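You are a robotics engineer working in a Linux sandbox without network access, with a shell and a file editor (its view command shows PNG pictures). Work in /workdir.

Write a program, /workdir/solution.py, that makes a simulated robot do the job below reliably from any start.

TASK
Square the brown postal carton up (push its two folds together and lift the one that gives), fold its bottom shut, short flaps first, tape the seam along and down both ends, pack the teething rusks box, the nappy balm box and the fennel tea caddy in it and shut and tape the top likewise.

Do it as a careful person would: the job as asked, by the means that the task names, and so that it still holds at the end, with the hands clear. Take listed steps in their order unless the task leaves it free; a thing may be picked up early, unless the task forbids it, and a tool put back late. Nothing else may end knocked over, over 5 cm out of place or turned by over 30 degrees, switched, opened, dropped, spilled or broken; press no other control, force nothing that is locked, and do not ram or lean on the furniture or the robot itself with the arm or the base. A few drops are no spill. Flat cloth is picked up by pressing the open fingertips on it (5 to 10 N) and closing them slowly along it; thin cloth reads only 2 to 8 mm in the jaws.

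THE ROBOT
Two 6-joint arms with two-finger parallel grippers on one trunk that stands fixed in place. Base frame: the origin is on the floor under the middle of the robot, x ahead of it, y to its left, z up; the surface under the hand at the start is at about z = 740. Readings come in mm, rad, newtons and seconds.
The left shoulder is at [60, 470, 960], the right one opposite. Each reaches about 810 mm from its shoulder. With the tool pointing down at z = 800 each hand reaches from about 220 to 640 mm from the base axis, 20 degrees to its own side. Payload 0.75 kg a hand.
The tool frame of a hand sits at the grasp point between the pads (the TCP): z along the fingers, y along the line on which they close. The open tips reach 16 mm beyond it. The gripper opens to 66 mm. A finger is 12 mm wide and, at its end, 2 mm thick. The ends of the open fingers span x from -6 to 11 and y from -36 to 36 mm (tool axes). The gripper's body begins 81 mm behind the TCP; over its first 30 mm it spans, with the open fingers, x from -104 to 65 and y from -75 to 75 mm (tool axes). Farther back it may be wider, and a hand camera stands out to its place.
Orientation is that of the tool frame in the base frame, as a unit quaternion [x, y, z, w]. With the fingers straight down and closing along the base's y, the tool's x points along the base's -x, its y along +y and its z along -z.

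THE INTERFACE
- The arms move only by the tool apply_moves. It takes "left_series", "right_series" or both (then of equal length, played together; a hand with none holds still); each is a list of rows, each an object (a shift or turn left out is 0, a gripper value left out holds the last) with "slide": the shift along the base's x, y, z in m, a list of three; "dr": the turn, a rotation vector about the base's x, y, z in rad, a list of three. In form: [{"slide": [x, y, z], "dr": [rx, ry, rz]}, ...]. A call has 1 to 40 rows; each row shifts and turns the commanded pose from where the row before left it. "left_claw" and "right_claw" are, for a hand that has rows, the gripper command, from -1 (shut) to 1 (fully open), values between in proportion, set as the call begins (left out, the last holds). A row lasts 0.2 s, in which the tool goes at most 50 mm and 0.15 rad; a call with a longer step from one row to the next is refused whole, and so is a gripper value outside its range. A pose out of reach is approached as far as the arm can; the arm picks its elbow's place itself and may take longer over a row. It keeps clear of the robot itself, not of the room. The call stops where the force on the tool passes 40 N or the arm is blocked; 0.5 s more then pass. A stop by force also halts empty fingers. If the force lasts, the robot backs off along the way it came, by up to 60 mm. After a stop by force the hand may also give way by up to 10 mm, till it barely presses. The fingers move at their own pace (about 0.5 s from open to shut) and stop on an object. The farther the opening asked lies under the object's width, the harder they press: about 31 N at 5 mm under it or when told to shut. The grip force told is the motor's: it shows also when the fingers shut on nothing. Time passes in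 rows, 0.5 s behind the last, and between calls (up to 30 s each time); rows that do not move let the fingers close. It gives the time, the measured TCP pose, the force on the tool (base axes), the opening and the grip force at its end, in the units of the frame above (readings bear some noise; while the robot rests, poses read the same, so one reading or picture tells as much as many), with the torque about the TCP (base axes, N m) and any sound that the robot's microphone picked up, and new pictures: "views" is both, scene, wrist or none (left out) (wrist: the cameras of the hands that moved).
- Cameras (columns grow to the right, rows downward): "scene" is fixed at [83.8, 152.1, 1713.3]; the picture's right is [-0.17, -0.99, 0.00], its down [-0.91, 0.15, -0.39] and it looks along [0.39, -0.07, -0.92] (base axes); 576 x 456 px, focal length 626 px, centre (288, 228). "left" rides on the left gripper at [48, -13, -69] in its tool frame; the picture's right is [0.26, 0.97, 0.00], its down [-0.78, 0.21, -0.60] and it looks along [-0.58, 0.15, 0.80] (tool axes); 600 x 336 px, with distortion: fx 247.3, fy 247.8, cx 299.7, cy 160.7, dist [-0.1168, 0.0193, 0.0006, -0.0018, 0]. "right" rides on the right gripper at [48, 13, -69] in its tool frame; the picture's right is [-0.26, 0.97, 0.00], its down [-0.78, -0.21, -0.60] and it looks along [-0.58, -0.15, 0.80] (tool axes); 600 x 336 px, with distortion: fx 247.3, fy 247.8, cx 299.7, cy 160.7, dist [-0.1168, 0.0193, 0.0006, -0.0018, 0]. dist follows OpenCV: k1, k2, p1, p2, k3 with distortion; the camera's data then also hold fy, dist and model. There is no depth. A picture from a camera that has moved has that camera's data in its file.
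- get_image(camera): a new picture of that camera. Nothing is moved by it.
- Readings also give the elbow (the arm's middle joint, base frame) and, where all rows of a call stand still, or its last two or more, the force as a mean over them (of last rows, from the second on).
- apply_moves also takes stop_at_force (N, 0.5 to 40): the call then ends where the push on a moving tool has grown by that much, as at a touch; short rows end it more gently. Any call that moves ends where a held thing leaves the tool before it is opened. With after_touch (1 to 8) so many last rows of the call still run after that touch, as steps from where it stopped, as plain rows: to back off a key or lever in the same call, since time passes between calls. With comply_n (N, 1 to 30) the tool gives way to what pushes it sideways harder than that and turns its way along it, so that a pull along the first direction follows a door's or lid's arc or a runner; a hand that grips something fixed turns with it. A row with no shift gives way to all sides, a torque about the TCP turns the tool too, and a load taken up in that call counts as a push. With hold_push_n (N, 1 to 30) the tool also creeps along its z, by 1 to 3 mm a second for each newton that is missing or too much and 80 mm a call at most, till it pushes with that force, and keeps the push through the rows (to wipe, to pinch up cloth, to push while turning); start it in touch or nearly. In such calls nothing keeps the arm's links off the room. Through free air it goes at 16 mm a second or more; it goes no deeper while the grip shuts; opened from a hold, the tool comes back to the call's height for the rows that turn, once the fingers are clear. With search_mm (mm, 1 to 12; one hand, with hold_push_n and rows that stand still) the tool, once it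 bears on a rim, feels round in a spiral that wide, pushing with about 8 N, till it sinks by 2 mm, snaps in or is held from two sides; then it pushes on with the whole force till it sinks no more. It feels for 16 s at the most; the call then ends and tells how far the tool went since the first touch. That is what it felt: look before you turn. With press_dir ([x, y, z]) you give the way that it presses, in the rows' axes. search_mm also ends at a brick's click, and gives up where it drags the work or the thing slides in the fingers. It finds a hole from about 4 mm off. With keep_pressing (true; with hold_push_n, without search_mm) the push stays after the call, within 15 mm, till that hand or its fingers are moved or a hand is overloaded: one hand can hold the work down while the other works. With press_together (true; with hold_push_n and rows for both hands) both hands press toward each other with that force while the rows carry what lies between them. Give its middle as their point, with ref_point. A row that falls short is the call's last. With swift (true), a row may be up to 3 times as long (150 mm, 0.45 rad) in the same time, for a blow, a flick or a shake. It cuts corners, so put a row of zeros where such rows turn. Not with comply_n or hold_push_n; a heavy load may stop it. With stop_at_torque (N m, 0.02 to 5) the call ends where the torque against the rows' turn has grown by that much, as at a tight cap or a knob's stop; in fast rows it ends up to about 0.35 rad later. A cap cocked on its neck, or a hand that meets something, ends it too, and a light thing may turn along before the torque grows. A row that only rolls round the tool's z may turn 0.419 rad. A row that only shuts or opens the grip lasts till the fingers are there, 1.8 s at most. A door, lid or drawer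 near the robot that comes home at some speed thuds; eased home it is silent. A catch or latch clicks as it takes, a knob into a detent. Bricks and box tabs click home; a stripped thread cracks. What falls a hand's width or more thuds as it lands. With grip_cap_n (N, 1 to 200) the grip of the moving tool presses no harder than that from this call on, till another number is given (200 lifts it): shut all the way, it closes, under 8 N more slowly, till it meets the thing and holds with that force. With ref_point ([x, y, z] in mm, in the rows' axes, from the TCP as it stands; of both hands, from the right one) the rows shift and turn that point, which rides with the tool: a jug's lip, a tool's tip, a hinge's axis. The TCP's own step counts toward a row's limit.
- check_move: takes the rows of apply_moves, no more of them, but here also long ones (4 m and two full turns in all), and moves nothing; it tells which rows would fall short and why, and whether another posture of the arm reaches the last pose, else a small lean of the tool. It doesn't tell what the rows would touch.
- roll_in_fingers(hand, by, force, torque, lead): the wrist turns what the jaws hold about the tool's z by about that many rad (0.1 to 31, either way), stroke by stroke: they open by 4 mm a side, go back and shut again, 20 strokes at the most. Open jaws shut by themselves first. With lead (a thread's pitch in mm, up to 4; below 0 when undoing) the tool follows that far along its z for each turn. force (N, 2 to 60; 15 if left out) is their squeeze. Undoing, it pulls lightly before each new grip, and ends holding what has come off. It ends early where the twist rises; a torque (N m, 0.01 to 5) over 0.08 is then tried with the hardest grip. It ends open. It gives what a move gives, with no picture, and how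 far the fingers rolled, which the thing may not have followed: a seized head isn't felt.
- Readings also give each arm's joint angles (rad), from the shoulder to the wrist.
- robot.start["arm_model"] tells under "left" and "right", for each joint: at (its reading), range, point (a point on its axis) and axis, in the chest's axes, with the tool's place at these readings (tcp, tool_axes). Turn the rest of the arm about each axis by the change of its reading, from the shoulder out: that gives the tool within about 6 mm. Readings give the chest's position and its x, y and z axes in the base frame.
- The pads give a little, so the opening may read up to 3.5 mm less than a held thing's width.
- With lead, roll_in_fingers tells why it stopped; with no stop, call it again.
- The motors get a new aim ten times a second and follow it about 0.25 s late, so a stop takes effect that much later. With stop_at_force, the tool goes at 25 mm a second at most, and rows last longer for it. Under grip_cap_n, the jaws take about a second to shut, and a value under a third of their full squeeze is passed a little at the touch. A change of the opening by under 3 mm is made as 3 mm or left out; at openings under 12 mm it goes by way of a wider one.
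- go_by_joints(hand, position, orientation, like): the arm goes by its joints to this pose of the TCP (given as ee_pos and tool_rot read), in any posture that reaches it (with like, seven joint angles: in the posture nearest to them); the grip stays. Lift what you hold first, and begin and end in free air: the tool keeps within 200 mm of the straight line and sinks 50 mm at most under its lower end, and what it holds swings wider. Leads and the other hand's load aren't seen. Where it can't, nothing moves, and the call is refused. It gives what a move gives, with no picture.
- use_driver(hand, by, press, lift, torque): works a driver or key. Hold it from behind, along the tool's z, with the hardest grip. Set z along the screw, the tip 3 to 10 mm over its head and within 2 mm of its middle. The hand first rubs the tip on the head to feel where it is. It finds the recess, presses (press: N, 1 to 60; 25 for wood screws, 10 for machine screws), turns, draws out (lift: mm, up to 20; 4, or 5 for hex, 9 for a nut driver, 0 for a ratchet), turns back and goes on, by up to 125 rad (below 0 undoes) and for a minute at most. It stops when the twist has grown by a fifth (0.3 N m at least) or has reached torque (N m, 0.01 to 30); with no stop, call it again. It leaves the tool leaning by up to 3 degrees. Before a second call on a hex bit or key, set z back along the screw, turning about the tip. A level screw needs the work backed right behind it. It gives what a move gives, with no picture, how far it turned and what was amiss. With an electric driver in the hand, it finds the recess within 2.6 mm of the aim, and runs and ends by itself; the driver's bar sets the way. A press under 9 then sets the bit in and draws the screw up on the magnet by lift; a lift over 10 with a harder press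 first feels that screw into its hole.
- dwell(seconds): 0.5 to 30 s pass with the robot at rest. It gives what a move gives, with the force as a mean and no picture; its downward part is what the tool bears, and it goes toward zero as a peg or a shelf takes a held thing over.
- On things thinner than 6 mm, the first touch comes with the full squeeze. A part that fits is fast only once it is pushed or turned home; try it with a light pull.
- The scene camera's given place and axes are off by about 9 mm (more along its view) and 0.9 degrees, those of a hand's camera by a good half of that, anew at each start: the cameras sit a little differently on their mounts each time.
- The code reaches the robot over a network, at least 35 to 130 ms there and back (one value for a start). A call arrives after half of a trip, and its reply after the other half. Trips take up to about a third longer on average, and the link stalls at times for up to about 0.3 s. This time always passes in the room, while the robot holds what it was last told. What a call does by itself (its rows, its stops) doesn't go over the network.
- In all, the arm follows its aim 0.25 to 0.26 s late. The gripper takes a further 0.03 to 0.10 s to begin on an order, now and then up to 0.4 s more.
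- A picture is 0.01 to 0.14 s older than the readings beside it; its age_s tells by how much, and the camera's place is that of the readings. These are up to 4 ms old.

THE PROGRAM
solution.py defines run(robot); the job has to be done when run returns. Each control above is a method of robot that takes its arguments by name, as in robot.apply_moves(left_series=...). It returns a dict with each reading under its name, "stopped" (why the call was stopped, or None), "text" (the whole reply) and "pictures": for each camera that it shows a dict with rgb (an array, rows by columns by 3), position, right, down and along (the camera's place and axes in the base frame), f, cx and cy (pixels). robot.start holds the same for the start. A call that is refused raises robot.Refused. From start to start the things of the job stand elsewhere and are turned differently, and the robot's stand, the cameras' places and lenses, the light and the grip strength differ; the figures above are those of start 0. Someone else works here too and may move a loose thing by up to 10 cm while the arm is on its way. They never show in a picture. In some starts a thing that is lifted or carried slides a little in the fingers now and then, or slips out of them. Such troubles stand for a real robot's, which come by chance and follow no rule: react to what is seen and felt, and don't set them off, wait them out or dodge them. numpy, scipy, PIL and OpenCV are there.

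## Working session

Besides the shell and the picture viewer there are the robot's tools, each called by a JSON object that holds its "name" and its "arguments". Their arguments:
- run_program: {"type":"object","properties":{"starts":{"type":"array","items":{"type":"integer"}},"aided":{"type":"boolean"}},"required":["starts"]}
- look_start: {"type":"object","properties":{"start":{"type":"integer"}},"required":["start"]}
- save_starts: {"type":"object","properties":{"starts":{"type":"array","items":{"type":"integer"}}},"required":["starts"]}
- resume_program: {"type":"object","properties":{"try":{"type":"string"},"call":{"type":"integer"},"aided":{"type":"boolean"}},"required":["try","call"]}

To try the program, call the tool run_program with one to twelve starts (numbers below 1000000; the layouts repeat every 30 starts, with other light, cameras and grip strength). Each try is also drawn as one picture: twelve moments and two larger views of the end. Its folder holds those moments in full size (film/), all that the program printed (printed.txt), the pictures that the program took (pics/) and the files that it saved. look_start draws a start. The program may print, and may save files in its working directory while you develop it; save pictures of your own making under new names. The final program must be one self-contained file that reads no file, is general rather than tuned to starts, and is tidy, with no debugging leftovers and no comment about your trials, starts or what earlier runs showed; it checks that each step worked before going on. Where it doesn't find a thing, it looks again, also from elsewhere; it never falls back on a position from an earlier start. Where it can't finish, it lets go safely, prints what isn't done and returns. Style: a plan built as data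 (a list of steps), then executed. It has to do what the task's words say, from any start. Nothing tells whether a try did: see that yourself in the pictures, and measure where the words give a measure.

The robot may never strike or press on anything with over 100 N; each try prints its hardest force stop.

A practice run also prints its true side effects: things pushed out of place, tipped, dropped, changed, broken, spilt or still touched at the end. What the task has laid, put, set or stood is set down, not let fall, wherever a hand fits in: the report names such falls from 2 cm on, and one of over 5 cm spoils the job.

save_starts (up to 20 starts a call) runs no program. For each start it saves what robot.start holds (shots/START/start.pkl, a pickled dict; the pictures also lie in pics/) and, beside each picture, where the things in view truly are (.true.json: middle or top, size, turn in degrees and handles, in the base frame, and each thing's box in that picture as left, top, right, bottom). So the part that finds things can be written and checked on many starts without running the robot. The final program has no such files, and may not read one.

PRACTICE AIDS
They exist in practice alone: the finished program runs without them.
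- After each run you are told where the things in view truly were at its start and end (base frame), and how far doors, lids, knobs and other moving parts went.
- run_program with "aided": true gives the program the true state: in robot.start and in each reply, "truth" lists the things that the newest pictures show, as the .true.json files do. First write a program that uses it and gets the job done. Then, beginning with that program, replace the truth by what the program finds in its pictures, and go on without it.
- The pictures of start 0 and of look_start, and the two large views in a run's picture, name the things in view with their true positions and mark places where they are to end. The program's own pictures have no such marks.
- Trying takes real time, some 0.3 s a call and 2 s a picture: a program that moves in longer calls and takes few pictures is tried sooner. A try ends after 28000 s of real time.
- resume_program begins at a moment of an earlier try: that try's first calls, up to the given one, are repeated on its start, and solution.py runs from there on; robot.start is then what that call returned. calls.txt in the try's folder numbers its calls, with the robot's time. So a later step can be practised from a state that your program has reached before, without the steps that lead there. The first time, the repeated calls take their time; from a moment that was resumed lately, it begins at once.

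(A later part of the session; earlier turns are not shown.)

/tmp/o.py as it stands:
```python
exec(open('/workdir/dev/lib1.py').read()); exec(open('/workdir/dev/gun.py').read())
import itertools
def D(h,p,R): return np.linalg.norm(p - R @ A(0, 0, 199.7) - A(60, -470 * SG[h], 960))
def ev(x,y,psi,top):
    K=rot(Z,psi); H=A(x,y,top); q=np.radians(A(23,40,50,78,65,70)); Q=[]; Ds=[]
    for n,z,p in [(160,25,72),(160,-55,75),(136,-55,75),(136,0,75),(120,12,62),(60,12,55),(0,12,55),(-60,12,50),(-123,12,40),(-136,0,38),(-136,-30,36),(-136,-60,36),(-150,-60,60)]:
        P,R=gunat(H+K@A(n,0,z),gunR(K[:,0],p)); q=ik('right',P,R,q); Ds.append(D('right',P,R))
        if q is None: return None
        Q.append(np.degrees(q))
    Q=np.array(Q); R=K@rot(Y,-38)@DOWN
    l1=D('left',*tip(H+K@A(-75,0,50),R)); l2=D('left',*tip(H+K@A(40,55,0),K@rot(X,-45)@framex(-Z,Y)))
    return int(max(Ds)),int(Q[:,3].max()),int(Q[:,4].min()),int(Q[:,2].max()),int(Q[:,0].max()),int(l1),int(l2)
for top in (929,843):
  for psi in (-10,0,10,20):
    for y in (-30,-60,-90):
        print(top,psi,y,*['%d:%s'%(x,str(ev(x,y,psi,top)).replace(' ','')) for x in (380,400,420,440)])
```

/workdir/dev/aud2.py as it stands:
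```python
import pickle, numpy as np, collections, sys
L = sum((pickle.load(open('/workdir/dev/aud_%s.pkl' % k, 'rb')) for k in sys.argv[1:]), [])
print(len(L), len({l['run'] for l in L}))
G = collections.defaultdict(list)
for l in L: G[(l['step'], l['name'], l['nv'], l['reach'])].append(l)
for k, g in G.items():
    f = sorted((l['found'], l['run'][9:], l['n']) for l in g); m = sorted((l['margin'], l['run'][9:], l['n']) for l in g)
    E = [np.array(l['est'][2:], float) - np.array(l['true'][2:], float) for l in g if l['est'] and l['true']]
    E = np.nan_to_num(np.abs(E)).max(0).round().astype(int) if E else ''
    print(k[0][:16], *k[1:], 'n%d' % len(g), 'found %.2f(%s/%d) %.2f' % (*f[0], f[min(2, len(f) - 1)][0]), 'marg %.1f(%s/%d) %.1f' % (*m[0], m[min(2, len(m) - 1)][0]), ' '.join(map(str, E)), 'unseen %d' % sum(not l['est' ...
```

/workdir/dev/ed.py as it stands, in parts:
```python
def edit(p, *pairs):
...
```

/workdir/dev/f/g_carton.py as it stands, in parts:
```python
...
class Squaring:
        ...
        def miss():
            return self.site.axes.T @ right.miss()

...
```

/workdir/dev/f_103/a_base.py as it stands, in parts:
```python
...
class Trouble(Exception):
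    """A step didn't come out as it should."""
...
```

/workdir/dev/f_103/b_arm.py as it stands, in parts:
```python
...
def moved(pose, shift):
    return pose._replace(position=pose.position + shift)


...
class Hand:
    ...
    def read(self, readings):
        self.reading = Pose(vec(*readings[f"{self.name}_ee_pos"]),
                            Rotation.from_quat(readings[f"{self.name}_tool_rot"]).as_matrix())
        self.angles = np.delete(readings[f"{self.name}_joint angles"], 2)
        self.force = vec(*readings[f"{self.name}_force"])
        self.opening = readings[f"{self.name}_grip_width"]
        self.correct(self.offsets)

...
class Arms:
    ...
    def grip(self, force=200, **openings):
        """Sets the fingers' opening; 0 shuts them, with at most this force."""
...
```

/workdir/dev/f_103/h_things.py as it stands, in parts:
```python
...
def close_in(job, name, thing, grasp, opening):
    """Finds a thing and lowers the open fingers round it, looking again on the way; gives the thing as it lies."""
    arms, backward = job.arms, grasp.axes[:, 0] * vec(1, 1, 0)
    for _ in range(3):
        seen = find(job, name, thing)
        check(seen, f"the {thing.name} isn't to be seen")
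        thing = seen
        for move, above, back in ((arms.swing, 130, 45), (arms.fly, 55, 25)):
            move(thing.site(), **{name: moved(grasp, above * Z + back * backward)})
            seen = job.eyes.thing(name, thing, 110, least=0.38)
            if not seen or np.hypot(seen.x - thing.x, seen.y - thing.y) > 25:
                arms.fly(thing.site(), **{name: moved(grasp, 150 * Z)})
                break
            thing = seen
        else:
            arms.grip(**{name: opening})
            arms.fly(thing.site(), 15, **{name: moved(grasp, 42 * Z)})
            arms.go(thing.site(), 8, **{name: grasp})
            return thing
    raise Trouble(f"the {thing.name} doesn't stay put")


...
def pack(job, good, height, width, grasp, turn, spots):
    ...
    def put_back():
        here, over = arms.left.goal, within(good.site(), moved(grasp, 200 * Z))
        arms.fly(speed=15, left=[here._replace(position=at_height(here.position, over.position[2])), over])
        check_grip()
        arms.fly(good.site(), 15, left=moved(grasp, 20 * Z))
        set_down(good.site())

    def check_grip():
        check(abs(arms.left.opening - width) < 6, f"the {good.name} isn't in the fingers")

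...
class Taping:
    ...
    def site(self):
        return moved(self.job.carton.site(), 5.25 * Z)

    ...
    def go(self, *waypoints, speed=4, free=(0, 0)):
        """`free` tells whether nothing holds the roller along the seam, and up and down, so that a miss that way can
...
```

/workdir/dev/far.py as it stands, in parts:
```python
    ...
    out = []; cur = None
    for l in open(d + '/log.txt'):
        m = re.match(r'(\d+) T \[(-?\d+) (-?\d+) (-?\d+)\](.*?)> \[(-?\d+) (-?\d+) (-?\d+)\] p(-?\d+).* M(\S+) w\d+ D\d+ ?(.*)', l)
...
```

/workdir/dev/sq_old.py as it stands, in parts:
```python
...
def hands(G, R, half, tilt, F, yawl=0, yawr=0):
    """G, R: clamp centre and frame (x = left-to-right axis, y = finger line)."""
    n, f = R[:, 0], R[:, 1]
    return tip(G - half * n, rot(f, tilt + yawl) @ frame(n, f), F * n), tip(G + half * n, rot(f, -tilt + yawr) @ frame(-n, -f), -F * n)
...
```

```bash
cd /workdir; python3 - <<'E'
import glob, re, numpy as np, collections
D = collections.defaultdict(list)
for d in sorted(glob.glob('/workdir/runs/10[235]*')):
    M = {}
    for l in open(d + '/moves.txt'):
        m = re.match(r'(\d+) (\w) \[.*?\] e\[(.*?)\]', l); M[int(m[1])] = np.array(m[3].split(), float)
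    seq = []
    for l in list(open(d + '/log.txt')) + ['=====']:
        m = re.match(r'(\d+) (\w+) \w* ?\[(.*?)\] err \[(.*?)\]', l)
        if m and m[2] != 'carton': seq.append((m[2], int(m[1])))
        elif l.startswith('====='):
            if len(seq) == 3: D[seq[0][0]].append(M[seq[2][1] + 3])
            seq = []
for k, v in D.items(): v = np.array(v); print(k, len(v), v.min(0), v.max(0))
exec(open('dev/ed.py').read())
edit('h_things.py', ('        thing = seen\n        for move, above', '    raise Trouble(f"the {thing.name} doesn'), '''        thing = seen
        arms.grip(**{name: opening})
        for move, above, back, leeway in ((arms.swing, 130, 45, 25), (arms.fly, 55, 25, 8), (arms.fly, 42, 0, 8)):
            move(thing.site(), **{name: moved(grasp, above * Z + back * backward)})
            seen = job.eyes.thing(name, thing, 110, least=0.38)
            if not seen or np.hypot(seen.x - thing.x, seen.y - thing.y) > leeway:
                break
            thing = seen
        else:
            arms.go(thing.site(), 8, **{name: grasp})
            if arms.hands[name].miss()[2] < 7:
                return thing
        arms.fly(thing.site(), **{name: moved(grasp, 150 * Z)})
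''', 'raise Trouble(f"the {thing.name} doesn\'t stay put")', 'raise Trouble(f"the fingers don\'t get round the {thing.name}")',
'''        check_grip()
        arms.fly(good.site(), 15''', '''        arms.fly(good.site(), 15''', 'width) < 6', 'width) < 9')
E
sed -n 14,36p dev/f/h_things.py; dev/B until=14
```

```text
teething 29 [-2.1 -2.  -1.4] [1.9 0.6 2.8]
nappy 28 [-3.  -2.  -1.8] [1.6 0.9 1.5]
fennel 28 [-1.5 -2.7 -2.7] [2.2 1.3 4.3]
tape 55 [-1.8 -2.3 -1.3] [2.  2.  2.1]

def close_in(job, name, thing, grasp, opening):
    """Finds a thing and lowers the open fingers round it, looking again on the way; gives the thing as it lies."""
    arms, backward = job.arms, grasp.axes[:, 0] * vec(1, 1, 0)
    for _ in range(3):
        seen = find(job, name, thing)
        check(seen, f"the {thing.name} isn't to be seen")
        thing = seen
        arms.grip(**{name: opening})
        for move, above, back, leeway in ((arms.swing, 130, 45, 25), (arms.fly, 55, 25, 8), (arms.fly, 42, 0, 8)):
            move(thing.site(), **{name: moved(grasp, above * Z + back * backward)})
            seen = job.eyes.thing(name, thing, 110, least=0.38)
            if not seen or np.hypot(seen.x - thing.x, seen.y - thing.y) > leeway:
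                break
            thing = seen
        else:
            arms.go(thing.site(), 8, **{name: grasp})
            if arms.hands[name].miss()[2] < 7:
                return thing
        arms.fly(thing.site(), **{name: moved(grasp, 150 * Z)})
    raise Trouble(f"the fingers don't get round the {thing.name}")
```

{"name": "run_program", "arguments": {"starts": [147,139,148,149,150,151], "aided": true}}

```text
start 147: the program ran to its end; ended at 742 s after 387 calls; force stops 0; side effects: none; picture: runs/107_start147/film.png
truly, at the start (base frame, mm): brown postal carton middle [410.0, 45.0, 742.0], turned -90.0 degrees; teething rusks box middle [520.0, 290.0, 779.0], turned -90.0 degrees; brown postal carton inside top [365.0, 45.0, 828.0], turned -90.0 degrees; nappy balm box middle [345.0, 290.0, 761.0], turned -86.0 degrees; fennel tea caddy middle [433.0, 290.0, 780.0], turned -90.0 degrees; brown postal carton front bottom flap middle [316.0, 45.0, 742.0], turned to 0.0 degrees (shut 90.0, open 0.0); brown postal carton left bottom flap middle [320.0, 80.0, 749.0], turned to 0.0 degrees (shut 90.0, open 0.0); brown postal carton back bottom flap middle [316.0, -125.0, 752.0], turned to 0.0 degrees (shut 90.0, open 0.0); brown postal carton left wall middle [410.0, 80.0, 749.0], turned to 2.0 degrees (shut 90.0, open 0.0); brown postal carton back wall middle [410.0, -125.0, 752.0], turned to 178.0 degrees (shut 90.0, open 0.0); cream goods tray middle [435.0, 290.0, 747.0], turned -90.0 degrees; brown postal carton left top flap middle [500.0, 80.0, 749.0], turned to 0.0 degrees (shut 90.0, open 0.0); brown postal carton front top flap middle [504.0, 45.0, 742.0], turned to 0.0 degrees (shut 90.0, open 0.0); brown postal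 carton back top flap middle [504.0, -125.0, 752.0], turned to 0.0 degrees (shut 90.0, open 0.0)
truly, at the end (base frame, mm): brown postal carton middle [383.0, 148.0, 792.0], turned 4.0 degrees; teething rusks box middle [298.0, 45.0, 782.0], turned -86.0 degrees; brown postal carton inside top [389.0, 62.0, 748.0], turned 4.0 degrees; nappy balm box middle [376.0, 52.0, 764.0], turned 3.0 degrees; fennel tea caddy middle [377.0, 108.0, 780.0], turned -87.0 degrees; brown postal carton back top flap middle [401.0, -43.0, 882.0], turned to -24.8 degrees (shut 90.0, open 0.0); brown postal carton front top flap middle [382.0, 166.0, 882.0], turned to -25.0 degrees (shut 90.0, open 0.0); cream goods tray middle [435.0, 290.0, 747.0], turned -90.0 degrees; brown postal carton back wall middle [400.0, -25.0, 792.0], turned to 92.1 degrees (shut 90.0, open 0.0); brown postal carton right top flap middle [513.0, 70.0, 882.0], turned to 0.0 degrees (shut 90.0, open 0.0); brown postal carton left top flap middle [270.0, 54.0, 882.0], turned to 0.2 degrees (shut 90.0, open 0.0); brown postal carton front bottom flap middle [386.0, 105.0, 742.0], turned to 90.2 degrees (shut 90.0, open 0.0); brown postal carton back bottom flap middle [398.0, 18.0, 742.0], turned to 90.0 degrees (shut 90.0, open 0.0); brown postal carton right wall middle [513.0, 69.0, 792.0], turned to 87.9 degrees (shut 90.0, open 0.0); brown postal carton left wall middle [270.0, 54.0, 792.0], turned to 87.9 degrees (shut 90.0, open 0.0); red tape gun middle [526.0, -369.0, 769.0], turned 10.0 degrees
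truly, parts that move: brown postal carton front bottom flap turns from 90 (shut) to 0 (open) degrees: 0 at the start, -33 to 90.4 on the way, 90.2 at the end; brown postal carton left bottom flap turns from 90 (shut) to 0 (open) degrees: 0 at the start, -0.1 to 156 on the way, 89.9 at the end; brown postal carton back bottom flap turns from 90 (shut) to 0 (open) degrees: 0 at the start, -32.6 to 90.4 on the way, 90 at the end; brown postal carton left wall turns from 90 (shut) to 0 (open) degrees: 2 at the start, 2 to 134.9 on the way, 87.9 at the end; brown postal carton back wall turns from 90 (shut) to 0 (open) degrees: 178 at the start, 45.1 to 178 on the way, 92.1 at the end; brown postal carton left top flap turns from 90 (shut) to 0 (open) degrees: 0 at the start, 0 to 0.2 on the way, 0.2 at the end; brown postal carton front top flap turns from 90 (shut) to 0 (open) degrees: 0 at the start, -51.5 to 2.5 on the way, -25 at the end; brown postal carton back top flap turns from 90 (shut) to 0 (open) degrees: 0 at the start, -51.8 to 1 on the way, -24.8 at the end

start 139: the program ran to its end; ended at 751 s after 402 calls; force stops 0; side effects: none; picture: runs/107_start139/film.png
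truly, at the start (base frame, mm): brown postal carton middle [368.0, 42.0, 742.0], turned -70.0 degrees; teething rusks box middle [489.0, 304.0, 779.0], turned -82.0 degrees; brown postal carton inside top [326.0, 27.0, 828.0], turned -70.0 degrees; nappy balm box middle [316.0, 279.0, 761.0], turned -78.0 degrees; fennel tea caddy middle [403.0, 291.0, 780.0], turned -82.0 degrees; brown postal carton left bottom flap middle [272.0, 45.0, 749.0], turned to 0.0 degrees (shut 90.0, open 0.0); brown postal carton front bottom flap middle [280.0, 10.0, 742.0], turned to 0.0 degrees (shut 90.0, open 0.0); cream goods tray middle [405.0, 292.0, 747.0], turned -82.0 degrees; brown postal carton left wall middle [357.0, 75.0, 749.0], turned to 2.0 degrees (shut 90.0, open 0.0); brown postal carton back bottom flap middle [337.0, -150.0, 752.0], turned to 0.0 degrees (shut 90.0, open 0.0); brown postal carton back wall middle [425.0, -118.0, 752.0], turned to 178.0 degrees (shut 90.0, open 0.0); brown postal carton left top flap middle [441.0, 105.0, 749.0], turned to 0.0 degrees (shut 90.0, open 0.0); brown postal carton front top flap middle [457.0, 73.0, 742.0], turned to 0.0 degrees (shut 90.0, open 0.0); brown postal carton back top flap middle [514.0, -87.0, 752.0], turned to 0.0 degrees (shut 90.0, open 0.0)
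truly, at the end (base frame, mm): brown postal carton middle [374.0, 102.0, 792.0], turned -4.0 degrees; teething rusks box middle [278.0, 12.0, 782.0], turned -93.0 degrees; brown postal carton inside top [369.0, 15.0, 748.0], turned -4.0 degrees; nappy balm box middle [356.0, 6.0, 764.0], turned -3.0 degrees; fennel tea caddy middle [363.0, 63.0, 780.0], turned -85.0 degrees; brown postal carton back top flap middle [368.0, -90.0, 882.0], turned to -24.5 degrees (shut 90.0, open 0.0); brown postal carton front top flap middle [375.0, 119.0, 883.0], turned to -23.5 degrees (shut 90.0, open 0.0); brown postal carton right top flap middle [493.0, 8.0, 882.0], turned to 0.0 degrees (shut 90.0, open 0.0); brown postal carton back wall middle [369.0, -72.0, 792.0], turned to 92.2 degrees (shut 90.0, open 0.0); cream goods tray middle [405.0, 292.0, 747.0], turned -82.0 degrees; brown postal carton left top flap middle [250.0, 22.0, 882.0], turned to -0.1 degrees (shut 90.0, open 0.0); brown postal carton right wall middle [493.0, 7.0, 792.0], turned to 87.8 degrees (shut 90.0, open 0.0); brown postal carton back bottom flap middle [372.0, -29.0, 742.0], turned to 90.0 degrees (shut 90.0, open 0.0); brown postal carton front bottom flap middle [371.0, 59.0, 742.0], turned to 90.2 degrees (shut 90.0, open 0.0); brown postal carton right bottom flap middle [450.0, 9.0, 746.0], turned to 90.0 degrees (shut 90.0, open 0.0); brown postal carton left wall middle [250.0, 22.0, 792.0], turned to 87.8 degrees (shut 90.0, open 0.0)
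truly, parts that move: brown postal carton left bottom flap turns from 90 (shut) to 0 (open) degrees: 0 at the start, 0 to 158.6 on the way, 90 at the end; brown postal carton front bottom flap turns from 90 (shut) to 0 (open) degrees: 0 at the start, -31.5 to 90.5 on the way, 90.2 at the end; brown postal carton left wall turns from 90 (shut) to 0 (open) degrees: 2 at the start, 2 to 135 on the way, 87.8 at the end; brown postal carton back bottom flap turns from 90 (shut) to 0 (open) degrees: 0 at the start, -32.3 to 90.4 on the way, 90 at the end; brown postal carton back wall turns from 90 (shut) to 0 (open) degrees: 178 at the start, 45 to 178 on the way, 92.2 at the end; brown postal carton left top flap turns from 90 (shut) to 0 (open) degrees: 0 at the start, -0.1 to 0 on the way, -0.1 at the end; brown postal carton front top flap turns from 90 (shut) to 0 (open) degrees: 0 at the start, -51.2 to 2.3 on the way, -23.5 at the end; brown postal carton back top flap turns from 90 (shut) to 0 (open) degrees: 0 at the start, -51.3 to 1.1 on the way, -24.5 at the end

start 148: the program ran to its end; ended at 733 s after 384 calls; force stops 0; side effects: none; picture: runs/107_start148/film.png
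truly, at the start (base frame, mm): brown postal carton middle [410.0, 45.0, 742.0], turned -90.0 degrees; teething rusks box middle [520.0, 290.0, 779.0], turned -90.0 degrees; brown postal carton inside top [365.0, 45.0, 828.0], turned -90.0 degrees; nappy balm box middle [345.0, 290.0, 761.0], turned -86.0 degrees; fennel tea caddy middle [433.0, 290.0, 780.0], turned -90.0 degrees; cream goods tray middle [435.0, 290.0, 747.0], turned -90.0 degrees; brown postal carton front bottom flap middle [316.0, 45.0, 742.0], turned to 0.0 degrees (shut 90.0, open 0.0); brown postal carton left bottom flap middle [320.0, 80.0, 749.0], turned to 0.0 degrees (shut 90.0, open 0.0); brown postal carton back bottom flap middle [316.0, -125.0, 752.0], turned to 0.0 degrees (shut 90.0, open 0.0); brown postal carton left wall middle [410.0, 80.0, 749.0], turned to 2.0 degrees (shut 90.0, open 0.0); brown postal carton back wall middle [410.0, -125.0, 752.0], turned to 178.0 degrees (shut 90.0, open 0.0); brown postal carton left top flap middle [500.0, 80.0, 749.0], turned to 0.0 degrees (shut 90.0, open 0.0); brown postal carton front top flap middle [504.0, 45.0, 742.0], turned to 0.0 degrees (shut 90.0, open 0.0); brown postal carton back top flap middle [504.0, -125.0, 752.0], turned to 0.0 degrees (shut 90.0, open 0.0)
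truly, at the end (base frame, mm): brown postal carton middle [374.0, 107.0, 792.0], turned -7.0 degrees; teething rusks box middle [274.0, 19.0, 782.0], turned -96.0 degrees; brown postal carton inside top [365.0, 21.0, 748.0], turned -7.0 degrees; nappy balm box middle [352.0, 12.0, 764.0], turned -6.0 degrees; fennel tea caddy middle [363.0, 62.0, 780.0], turned -98.0 degrees; brown postal carton back top flap middle [359.0, -84.0, 882.0], turned to -24.8 degrees (shut 90.0, open 0.0); brown postal carton front top flap middle [377.0, 129.0, 880.0], turned to -30.1 degrees (shut 90.0, open 0.0); brown postal carton right top flap middle [489.0, 7.0, 882.0], turned to 0.0 degrees (shut 90.0, open 0.0); brown postal carton back wall middle [361.0, -66.0, 792.0], turned to 92.1 degrees (shut 90.0, open 0.0); cream goods tray middle [435.0, 290.0, 747.0], turned -90.0 degrees; brown postal carton left top flap middle [246.0, 34.0, 882.0], turned to -1.2 degrees (shut 90.0, open 0.0); brown postal carton right wall middle [489.0, 7.0, 792.0], turned to 87.9 degrees (shut 90.0, open 0.0); brown postal carton back bottom flap middle [366.0, -23.0, 742.0], turned to 90.0 degrees (shut 90.0, open 0.0); brown postal carton right bottom flap middle [446.0, 10.0, 746.0], turned to 89.9 degrees (shut 90.0, open 0.0); brown postal carton front bottom flap middle [370.0, 64.0, 742.0], turned to 90.2 degrees (shut 90.0, open 0.0); brown postal carton left wall middle [246.0, 34.0, 792.0], turned to 87.9 degrees (shut 90.0, open 0.0)
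truly, parts that move: brown postal carton front bottom flap turns from 90 (shut) to 0 (open) degrees: 0 at the start, -31.7 to 90.4 on the way, 90.2 at the end; brown postal carton left bottom flap turns from 90 (shut) to 0 (open) degrees: 0 at the start, -1.1 to 157.7 on the way, 89.9 at the end; brown postal carton back bottom flap turns from 90 (shut) to 0 (open) degrees: 0 at the start, -33.1 to 90.5 on the way, 90 at the end; brown postal carton left wall turns from 90 (shut) to 0 (open) degrees: 2 at the start, 2 to 131.6 on the way, 87.9 at the end; brown postal carton back wall turns from 90 (shut) to 0 (open) degrees: 178 at the start, 48.4 to 178 on the way, 92.1 at the end; brown postal carton left top flap turns from 90 (shut) to 0 (open) degrees: 0 at the start, -1.2 to 0.1 on the way, -1.2 at the end; brown postal carton front top flap turns from 90 (shut) to 0 (open) degrees: 0 at the start, -57.9 to 2.5 on the way, -30.1 at the end; brown postal carton back top flap turns from 90 (shut) to 0 (open) degrees: 0 at the start, -52.2 to 1.3 on the way, -24.8 at the end

start 149: the program ran to its end; ended at 734 s after 389 calls; force stops 0; side effects: none; picture: runs/107_start149/film.png
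truly, at the start (base frame, mm): brown postal carton middle [410.0, 45.0, 742.0], turned -90.0 degrees; teething rusks box middle [520.0, 290.0, 779.0], turned -90.0 degrees; brown postal carton inside top [365.0, 45.0, 828.0], turned -90.0 degrees; nappy balm box middle [345.0, 290.0, 761.0], turned -86.0 degrees; fennel tea caddy middle [433.0, 290.0, 780.0], turned -90.0 degrees; cream goods tray middle [435.0, 290.0, 747.0], turned -90.0 degrees; brown postal carton back bottom flap middle [316.0, -125.0, 752.0], turned to 0.0 degrees (shut 90.0, open 0.0); brown postal carton front bottom flap middle [316.0, 45.0, 742.0], turned to 0.0 degrees (shut 90.0, open 0.0); brown postal carton left bottom flap middle [320.0, 80.0, 749.0], turned to 0.0 degrees (shut 90.0, open 0.0); brown postal carton back wall middle [410.0, -125.0, 752.0], turned to 178.0 degrees (shut 90.0, open 0.0); brown postal carton left wall middle [410.0, 80.0, 749.0], turned to 2.0 degrees (shut 90.0, open 0.0); brown postal carton back top flap middle [504.0, -125.0, 752.0], turned to 0.0 degrees (shut 90.0, open 0.0); brown postal carton left top flap middle [500.0, 80.0, 749.0], turned to 0.0 degrees (shut 90.0, open 0.0); brown postal carton front top flap middle [504.0, 45.0, 742.0], turned to 0.0 degrees (shut 90.0, open 0.0)
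truly, at the end (base frame, mm): brown postal carton middle [381.0, 115.0, 792.0], turned -7.0 degrees; teething rusks box middle [278.0, 25.0, 782.0], turned -97.0 degrees; brown postal carton inside top [370.0, 29.0, 748.0], turned -7.0 degrees; nappy balm box middle [356.0, 17.0, 764.0], turned -7.0 degrees; fennel tea caddy middle [366.0, 63.0, 780.0], turned -97.0 degrees; brown postal carton back top flap middle [362.0, -76.0, 882.0], turned to -24.4 degrees (shut 90.0, open 0.0); brown postal carton front top flap middle [383.0, 136.0, 881.0], turned to -29.1 degrees (shut 90.0, open 0.0); brown postal carton right top flap middle [493.0, 15.0, 882.0], turned to 0.0 degrees (shut 90.0, open 0.0); brown postal carton back wall middle [364.0, -58.0, 792.0], turned to 91.3 degrees (shut 90.0, open 0.0); cream goods tray middle [435.0, 290.0, 747.0], turned -90.0 degrees; brown postal carton left top flap middle [251.0, 43.0, 882.0], turned to 0.0 degrees (shut 90.0, open 0.0); brown postal carton right wall middle [493.0, 14.0, 792.0], turned to 88.7 degrees (shut 90.0, open 0.0); brown postal carton back bottom flap middle [369.0, -15.0, 742.0], turned to 90.0 degrees (shut 90.0, open 0.0); brown postal carton right bottom flap middle [450.0, 19.0, 746.0], turned to 89.9 degrees (shut 90.0, open 0.0); brown postal carton front bottom flap middle [376.0, 72.0, 742.0], turned to 90.2 degrees (shut 90.0, open 0.0); brown postal carton left wall middle [251.0, 43.0, 792.0], turned to 88.7 degrees (shut 90.0, open 0.0)
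truly, parts that move: brown postal carton back bottom flap turns from 90 (shut) to 0 (open) degrees: 0 at the start, -32.1 to 90.6 on the way, 90 at the end; brown postal carton front bottom flap turns from 90 (shut) to 0 (open) degrees: 0 at the start, -31.2 to 90.6 on the way, 90.2 at the end; brown postal carton left bottom flap turns from 90 (shut) to 0 (open) degrees: 0 at the start, -0.4 to 156.3 on the way, 89.9 at the end; brown postal carton back wall turns from 90 (shut) to 0 (open) degrees: 178 at the start, 45 to 178 on the way, 91.3 at the end; brown postal carton left wall turns from 90 (shut) to 0 (open) degrees: 2 at the start, 2 to 135 on the way, 88.7 at the end; brown postal carton back top flap turns from 90 (shut) to 0 (open) degrees: 0 at the start, -51 to 0.9 on the way, -24.4 at the end; brown postal carton left top flap turns from 90 (shut) to 0 (open) degrees: 0 at the start, 0 to 0 on the way, 0 at the end; brown postal carton front top flap turns from 90 (shut) to 0 (open) degrees: 0 at the start, -56.3 to 2.3 on the way, -29.1 at the end

start 150: the program ran to its end; ended at 740 s after 387 calls; force stops 0; side effects: none; picture: runs/107_start150/film.png
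truly, at the start (base frame, mm): brown postal carton middle [447.0, 34.0, 742.0], turned -96.0 degrees; teething rusks box middle [491.0, 326.0, 779.0], turned -80.0 degrees; brown postal carton inside top [403.0, 39.0, 828.0], turned -96.0 degrees; nappy balm box middle [319.0, 297.0, 761.0], turned -76.0 degrees; fennel tea caddy middle [405.0, 312.0, 780.0], turned -80.0 degrees; brown postal carton front bottom flap middle [354.0, 44.0, 742.0], turned to 0.0 degrees (shut 90.0, open 0.0); brown postal carton left bottom flap middle [361.0, 78.0, 749.0], turned to 0.0 degrees (shut 90.0, open 0.0); brown postal carton left wall middle [451.0, 69.0, 749.0], turned to 2.0 degrees (shut 90.0, open 0.0); brown postal carton back bottom flap middle [337.0, -125.0, 752.0], turned to 0.0 degrees (shut 90.0, open 0.0); brown postal carton back wall middle [430.0, -135.0, 752.0], turned to 178.0 degrees (shut 90.0, open 0.0); cream goods tray middle [407.0, 312.0, 747.0], turned -80.0 degrees; brown postal carton left top flap middle [540.0, 61.0, 749.0], turned to 0.0 degrees (shut 90.0, open 0.0); brown postal carton front top flap middle [541.0, 25.0, 742.0], turned to 0.0 degrees (shut 90.0, open 0.0); brown postal carton back top flap middle [524.0, -144.0, 752.0], turned to 0.0 degrees (shut 90.0, open 0.0); red tape gun middle [412.0, -336.0, 769.0], turned 5.0 degrees; postal carton leaflet middle [751.0, 47.0, 873.0], turned -89.0 degrees
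truly, at the end (base frame, mm): brown postal carton middle [371.0, 136.0, 792.0], turned -1.0 degrees; teething rusks box middle [275.0, 42.0, 782.0], turned -90.0 degrees; brown postal carton inside top [370.0, 50.0, 748.0], turned -1.0 degrees; nappy balm box middle [355.0, 40.0, 764.0], turned 0.0 degrees; fennel tea caddy middle [361.0, 95.0, 780.0], turned -82.0 degrees; brown postal carton front top flap middle [372.0, 154.0, 882.0], turned to -23.9 degrees (shut 90.0, open 0.0); brown postal carton back top flap middle [370.0, -55.0, 883.0], turned to -23.9 degrees (shut 90.0, open 0.0); cream goods tray middle [407.0, 312.0, 747.0], turned -80.0 degrees; brown postal carton right top flap middle [493.0, 47.0, 882.0], turned to 0.0 degrees (shut 90.0, open 0.0); brown postal carton back wall middle [370.0, -37.0, 792.0], turned to 90.9 degrees (shut 90.0, open 0.0); brown postal carton left top flap middle [249.0, 52.0, 882.0], turned to -0.3 degrees (shut 90.0, open 0.0); red tape gun middle [420.0, -335.0, 769.0], turned 3.0 degrees; brown postal carton right wall middle [493.0, 47.0, 792.0], turned to 89.1 degrees (shut 90.0, open 0.0); brown postal carton front bottom flap middle [371.0, 93.0, 742.0], turned to 90.3 degrees (shut 90.0, open 0.0); brown postal carton back bottom flap middle [371.0, 6.0, 742.0], turned to 90.0 degrees (shut 90.0, open 0.0); brown postal carton left wall middle [249.0, 51.0, 792.0], turned to 89.1 degrees (shut 90.0, open 0.0)
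truly, parts that move: brown postal carton front bottom flap turns from 90 (shut) to 0 (open) degrees: 0 at the start, -32.5 to 90.7 on the way, 90.3 at the end; brown postal carton left bottom flap turns from 90 (shut) to 0 (open) degrees: 0 at the start, -0.1 to 156.5 on the way, 90 at the end; brown postal carton left wall turns from 90 (shut) to 0 (open) degrees: 2 at the start, 2 to 134.2 on the way, 89.1 at the end; brown postal carton back bottom flap turns from 90 (shut) to 0 (open) degrees: 0 at the start, -32.6 to 90.7 on the way, 90 at the end; brown postal carton back wall turns from 90 (shut) to 0 (open) degrees: 178 at the start, 45.8 to 178 on the way, 90.9 at the end; brown postal carton left top flap turns from 90 (shut) to 0 (open) degrees: 0 at the start, -0.3 to 0 on the way, -0.3 at the end; brown postal carton front top flap turns from 90 (shut) to 0 (open) degrees: 0 at the start, -50.4 to 2.5 on the way, -23.9 at the end; brown postal carton back top flap turns from 90 (shut) to 0 (open) degrees: 0 at the start, -50.2 to 1.1 on the way, -23.9 at the end

start 151: the program ran to its end; ended at 753 s after 387 calls; force stops 0; side effects: none; picture: runs/107_start151/film.png
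truly, at the start (base frame, mm): brown postal carton middle [381.0, 5.0, 742.0], turned -86.0 degrees; teething rusks box middle [516.0, 367.0, 779.0], turned -68.0 degrees; brown postal carton inside top [337.0, 2.0, 828.0], turned -86.0 degrees; nappy balm box middle [354.0, 302.0, 761.0], turned -64.0 degrees; fennel tea caddy middle [436.0, 334.0, 780.0], turned -68.0 degrees; brown postal carton left bottom flap middle [289.0, 34.0, 749.0], turned to 0.0 degrees (shut 90.0, open 0.0); brown postal carton front bottom flap middle [288.0, -1.0, 742.0], turned to 0.0 degrees (shut 90.0, open 0.0); brown postal carton left wall middle [379.0, 40.0, 749.0], turned to 2.0 degrees (shut 90.0, open 0.0); brown postal carton back bottom flap middle [300.0, -171.0, 752.0], turned to 0.0 degrees (shut 90.0, open 0.0); cream goods tray middle [437.0, 335.0, 747.0], turned -68.0 degrees; brown postal carton left top flap middle [468.0, 47.0, 749.0], turned to 0.0 degrees (shut 90.0, open 0.0); brown postal carton back wall middle [393.0, -164.0, 752.0], turned to 178.0 degrees (shut 90.0, open 0.0); brown postal carton front top flap middle [475.0, 12.0, 742.0], turned to 0.0 degrees (shut 90.0, open 0.0); brown postal carton back top flap middle [487.0, -158.0, 752.0], turned to 0.0 degrees (shut 90.0, open 0.0)
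truly, at the end (base frame, mm): brown postal carton middle [370.0, 135.0, 792.0], turned 0.0 degrees; teething rusks box middle [278.0, 35.0, 782.0], turned -90.0 degrees; brown postal carton inside top [369.0, 49.0, 748.0], turned 0.0 degrees; nappy balm box middle [356.0, 34.0, 764.0], turned 0.0 degrees; fennel tea caddy middle [361.0, 91.0, 780.0], turned -69.0 degrees; brown postal carton back top flap middle [375.0, -56.0, 882.0], turned to -24.5 degrees (shut 90.0, open 0.0); brown postal carton front top flap middle [370.0, 153.0, 883.0], turned to -23.6 degrees (shut 90.0, open 0.0); brown postal carton back wall middle [375.0, -38.0, 792.0], turned to 92.2 degrees (shut 90.0, open 0.0); brown postal carton right top flap middle [494.0, 48.0, 882.0], turned to 0.0 degrees (shut 90.0, open 0.0); cream goods tray middle [437.0, 335.0, 747.0], turned -68.0 degrees; brown postal carton left top flap middle [250.0, 49.0, 882.0], turned to -0.5 degrees (shut 90.0, open 0.0); brown postal carton right wall middle [494.0, 48.0, 792.0], turned to 87.8 degrees (shut 90.0, open 0.0); brown postal carton back bottom flap middle [375.0, 5.0, 742.0], turned to 90.0 degrees (shut 90.0, open 0.0); brown postal carton front bottom flap middle [370.0, 92.0, 742.0], turned to 90.3 degrees (shut 90.0, open 0.0); brown postal carton left wall middle [251.0, 49.0, 792.0], turned to 87.8 degrees (shut 90.0, open 0.0); brown postal carton right bottom flap middle [451.0, 46.0, 746.0], turned to 90.0 degrees (shut 90.0, open 0.0)
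truly, parts that move: brown postal carton left bottom flap turns from 90 (shut) to 0 (open) degrees: 0 at the start, -0.8 to 157.8 on the way, 90 at the end; brown postal carton front bottom flap turns from 90 (shut) to 0 (open) degrees: 0 at the start, -31.2 to 90.5 on the way, 90.3 at the end; brown postal carton left wall turns from 90 (shut) to 0 (open) degrees: 2 at the start, 2 to 135 on the way, 87.8 at the end; brown postal carton back bottom flap turns from 90 (shut) to 0 (open) degrees: 0 at the start, -32.7 to 90.5 on the way, 90 at the end; brown postal carton left top flap turns from 90 (shut) to 0 (open) degrees: 0 at the start, -0.5 to 0 on the way, -0.5 at the end; brown postal carton back wall turns from 90 (shut) to 0 (open) degrees: 178 at the start, 45 to 178 on the way, 92.2 at the end; brown postal carton front top flap turns from 90 (shut) to 0 (open) degrees: 0 at the start, -50.7 to 2.6 on the way, -23.6 at the end; brown postal carton back top flap turns from 90 (shut) to 0 (open) degrees: 0 at the start, -51.3 to 1.3 on the way, -24.5 at the end
```

```bash
cd /workdir && ls runs | tail -20 && grep -c UNSEEN runs/107*/log.txt; python3 dev/aud.py c 107 2>&1 | tail -30; python3 dev/aud2.py c 2>&1 | tail -30
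```

```text
103_start131
103_start132
104_start121
105_start121
105_start133
105_start134
105_start135
105_start136
105_start137
105_start138
105_start139
105_start146
105_start147
106_start135
107_start139
107_start147
107_start148
107_start149
107_start150
107_start151
runs/107_start139/log.txt:0
runs/107_start147/log.txt:0
runs/107_start148/log.txt:0
runs/107_start149/log.txt:0
runs/107_start150/log.txt:0
runs/107_start151/log.txt:0
270 6
survey lying 1 1 n6 found 0.98(139/5) 1.00 marg 0.3(151/5) 34.1 16 22 2 0 0 0 0 0 
survey lying 3 1 n14 found 0.98(150/9) 0.99 marg 99.0(139/9) 99.0 7 6 1 0 0 0 0 0 
drag_into_reach lying 3 1 n6 found 0.92(150/18) 0.97 marg 99.0(139/22) 99.0 5 4 0 0 0 0 0 0 
drag_into_reach lying 1 1 n6 found 1.00(139/32) 1.00 marg 99.0(139/32) 99.0 5 4 1 0 0 0 0 0 
square_up lying 3 1 n6 found 0.96(139/37) 0.98 marg 99.0(139/37) 99.0 7 1 0 0 0 0 0 0 
square_up lying 1 2 n6 found 0.98(150/75) 1.00 marg 17.6(150/75) 24.2 6 2 1 1 0 0 0 0 
stand_up lying 3 1 n6 found 0.85(148/78) 0.89 marg 99.0(139/85) 99.0 6 3 1 1 0 0 0 0 
stand_up inverted 1 1 n6 found 0.89(148/87) 0.96 marg 99.0(139/94) 99.0 3 4 1 1 2 2 3 2 
spread_long_flap inverted 3 1 n6 found 0.92(151/95) 0.96 marg 99.0(139/100) 99.0 8 4 1 1 1 1 3 5 
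spread_long_flap inverted 1 1 n6 found 0.78(151/103) 0.96 marg 99.0(139/108) 99.0 8 3 1 1 2 2 2 5 
fold_bottom_shor inverted 3 1 n12 found 0.74(151/109) 0.83 marg 99.0(139/114) 99.0 5 3 1 1 2 3 2 3 
slide inverted 3 1 n6 found 0.91(151/123) 0.95 marg 99.0(139/128) 99.0 4 3 1 0 2 1 7 3 
slide inverted 1 1 n6 found 0.94(139/134) 0.95 marg 99.0(139/134) 99.0 4 5 1 1 3 2 4 3 
fold_bottom_long inverted 3 1 n6 found 0.86(139/139) 0.87 marg 99.0(139/139) 99.0 6 3 1 1 1 1 3 2 
hold_shut inverted 2 4 n6 found 0.97(150/148) 0.98 marg 14.0(150/148) 16.4 7 2 1 1 0 1 8 5 
tape_seam tape gun 1 220 n6 found 0.72(139/155) 0.86 marg 7.7(148/148) 9.2 12 2 1 
tape_seam tape gun 1 110 n18 found 0.54(150/158) 0.59 marg 8.9(139/158) 10.4 9 3 1 
tape_seam inverted 1 1 n6 found 0.93(150/276) 0.95 marg 99.0(139/280) 99.0 8 6 1 0 1 1 4 7 
tip_over inverted 3 1 n6 found 0.81(139/291) 0.84 marg 99.0(139/291) 99.0 7 2 1 1 1 1 4 7 
tip_over on end 1 1 n6 found 0.75(139/298) 0.87 marg 99.0(139/298) 99.0 6 6 1 1 5 2 2 4 
set_upright on end 3 1 n6 found 0.72(139/305) 0.84 marg 99.0(139/305) 99.0 6 8 1 2 6 4 2 4 
set_upright upright 1 1 n6 found 0.93(148/309) 0.97 marg 99.0(139/316) 99.0 5 6 0 1 1 2 1 2 
pack teething 1 220 n6 found 1.00(139/319) 1.00 marg 5.8(147/315) 7.2 5 4 1 
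pack teething 1 110 n18 found 0.91(139/324) 0.98 marg 99.0(139/322) 99.0 4 5 1 
pack upright 1 1 n36 found 0.92(148/324) 0.96 marg 99.0(139/331) 99.0 8 8 0 1 1 2 3 2 
pack nappy ba 1 220 n7 found 0.91(151/340) 0.96 marg 11.8(151/340) 12.2 6 3 1 
pack nappy ba 1 110 n21 found 0.97(139/351) 1.00 marg 4.2(148/344) 4.9 5 4 1 
pack fennel t 1 220 n6 found 0.87(139/380) 0.88 marg 7.5(149/367) 8.3 7 4 0 
pack fennel t 1 110 n18 found 0.41(148/369) 0.62 marg 99.0(139/383) 99.0 5 5 0 
```

```bash
cd /workdir && cat dev/B && wc -l dev/f/*.py && cat dev/f/i_plan.py
```

```text
#!/usr/bin/env python3
# B [truth=ctg] [until=N] [halt=1] [dump=0] [from=RUNDIR:STEP[:k]] | B final : build solution.py
import sys, glob, pickle, py_compile
src = ''.join(open(f).read().rstrip() + '\n\n\n' for f in sorted(glob.glob('/workdir/dev/f/*.py'))).rstrip() + '\n'
if sys.argv[1:] != ['final']:
    C = dict(truth='')
    for a in sys.argv[1:]:
        k, v = a.split('='); C[k] = int(v) if v.isdigit() else v
    if 'fault' in C:   # fault=31@2:23,3:10/32@...
        def home(n):
            R = pickle.loads(pickle.load(open(sorted(glob.glob('/workdir/runs/*_start%s/steps.pkl' % n))[-1], 'rb'))[2])['readings']; return list(R['left_ee_pos']) + list(R['right_ee_pos'])
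        C['fault'] = [(home(k.split('@')[0]), dict(tuple(map(int, f.split(':'))) for f in k.split('@')[1].split(','))) for k in C['fault'].split('/')]
    if 'from' in C:
        d, step, *k = C.pop('from').split(':'); L = []
        with open(glob.glob('/workdir/runs/%s*' % d)[0] + '/steps.pkl', 'rb') as f:
            while True:
                try: L.append(pickle.load(f))
                except EOFError: break
        C['call'], C['first'], C['state'] = [l for l in L if l[1] == int(step)][int(k[0]) if k else 0]; print('resume', glob.glob('/workdir/runs/%s*' % d)[0], 'call', C['call'])
    src += '\nCFG = %r\n' % C + open('/workdir/dev/ov.py').read()
open('/workdir/solution.py', 'w').write(src); py_compile.compile('/workdir/solution.py', doraise=True)
   98 dev/f/a_base.py
  280 dev/f/b_arm.py
  312 dev/f/c_see.py
  104 dev/f/d_models.py
  145 dev/f/e_eyes.py
  584 dev/f/g_carton.py
  298 dev/f/h_things.py
   66 dev/f/i_plan.py
 1887 total
# ---------------------------------------------------------------- the plan

# `back` is how many of the steps before it are done over when a step is tried again, and `place` is where both hands
# reach the standing carton for it.
Step = namedtuple("Step", "what action arguments back place", defaults=[(), 0, None])
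ATTEMPTS = 4

PLAN = [
    Step("find the carton", survey),
    Step("draw the flat carton into reach", drag_into_reach),
    Step("square the carton up", square_up, back=1),
    Step("stand it bottom up", stand_up, back=1),
    Step("spread the long bottom flaps", spread_long_flaps, place=INVERTED_PLACE),
    Step("fold the short bottom flaps", fold_bottom_short_flaps, place=INVERTED_PLACE),
    Step("turn the seam toward the gun", slide, BOTTOM_TAPING_PLACE),
    Step("fold the long bottom flaps", fold_bottom_long_flaps, place=BOTTOM_TAPING_PLACE),
    Step("hold the bottom shut", hold_shut, back=1),
    Step("tape the bottom", tape_seam, back=2),
    Step("tip the carton over", tip_over),
    Step("set it on its bottom", set_upright),
    Step("pack the teething rusks box", pack, (RUSKS, 70, 46, (22, -12, 0), 0, ((-20, -13), (-44, -13))),
         place=PACKING_PLACE),
    Step("pack the nappy balm box", pack, (BALM, 34, 40, (16, -12, -15), 90, ((45, -12), (-17, -12))),
         place=PACKING_PLACE),
    Step("pack the fennel tea caddy", pack, (CADDY, 72, 53, (22, 10, 0), 0, ((-12, 45), (-12, 45))),
         place=PACKING_PLACE),
    Step("turn the carton for its short flaps", slide, SHUTTING_PLACE),
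    Step("fold the short top flaps", fold_top_short_flaps, place=SHUTTING_PLACE),
    Step("turn the seam toward the gun", slide, TOP_TAPING_PLACE),
    Step("fold the long top flaps", fold_top_long_flaps, place=TOP_TAPING_PLACE),
    Step("hold the top shut", hold_shut, back=1),
    Step("tape the top", tape_seam, back=2),
    Step("see that the tape gun is in its place", tidy_gun),
    Step("take the hands away", Job.stand_clear),
]


def succeeds(job, steps):
    """Carries out the steps. After a mishap it frees the hands and looks how things stand."""
    try:
        for step in steps:
            if step.place and max(job.carton.left, job.carton.right) < 25:
                slide(job, *step.place, slack=3)
            step.action(job, *step.arguments)
            job.might_be = []
        return True
    except job.mishaps as mishap:
        print(f"Trying to {step.what}: {mishap}.")
    for remedy in (job.put_back, job.let_go, job.take_stock):
        try:
            remedy()
        except job.mishaps as mishap:
            print(f"After that: {mishap}.")
    return False


def run(robot):
    job = Job(robot)
    for index, step in enumerate(PLAN):
        for job.attempt in range(ATTEMPTS):
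            if succeeds(job, PLAN[index - (step.back if job.attempt else 0):index + 1]):
                break
        else:
            print("Not done:", "; ".join(step.what for step in PLAN[index:]))
            return
    print("The carton is packed and taped.")
```

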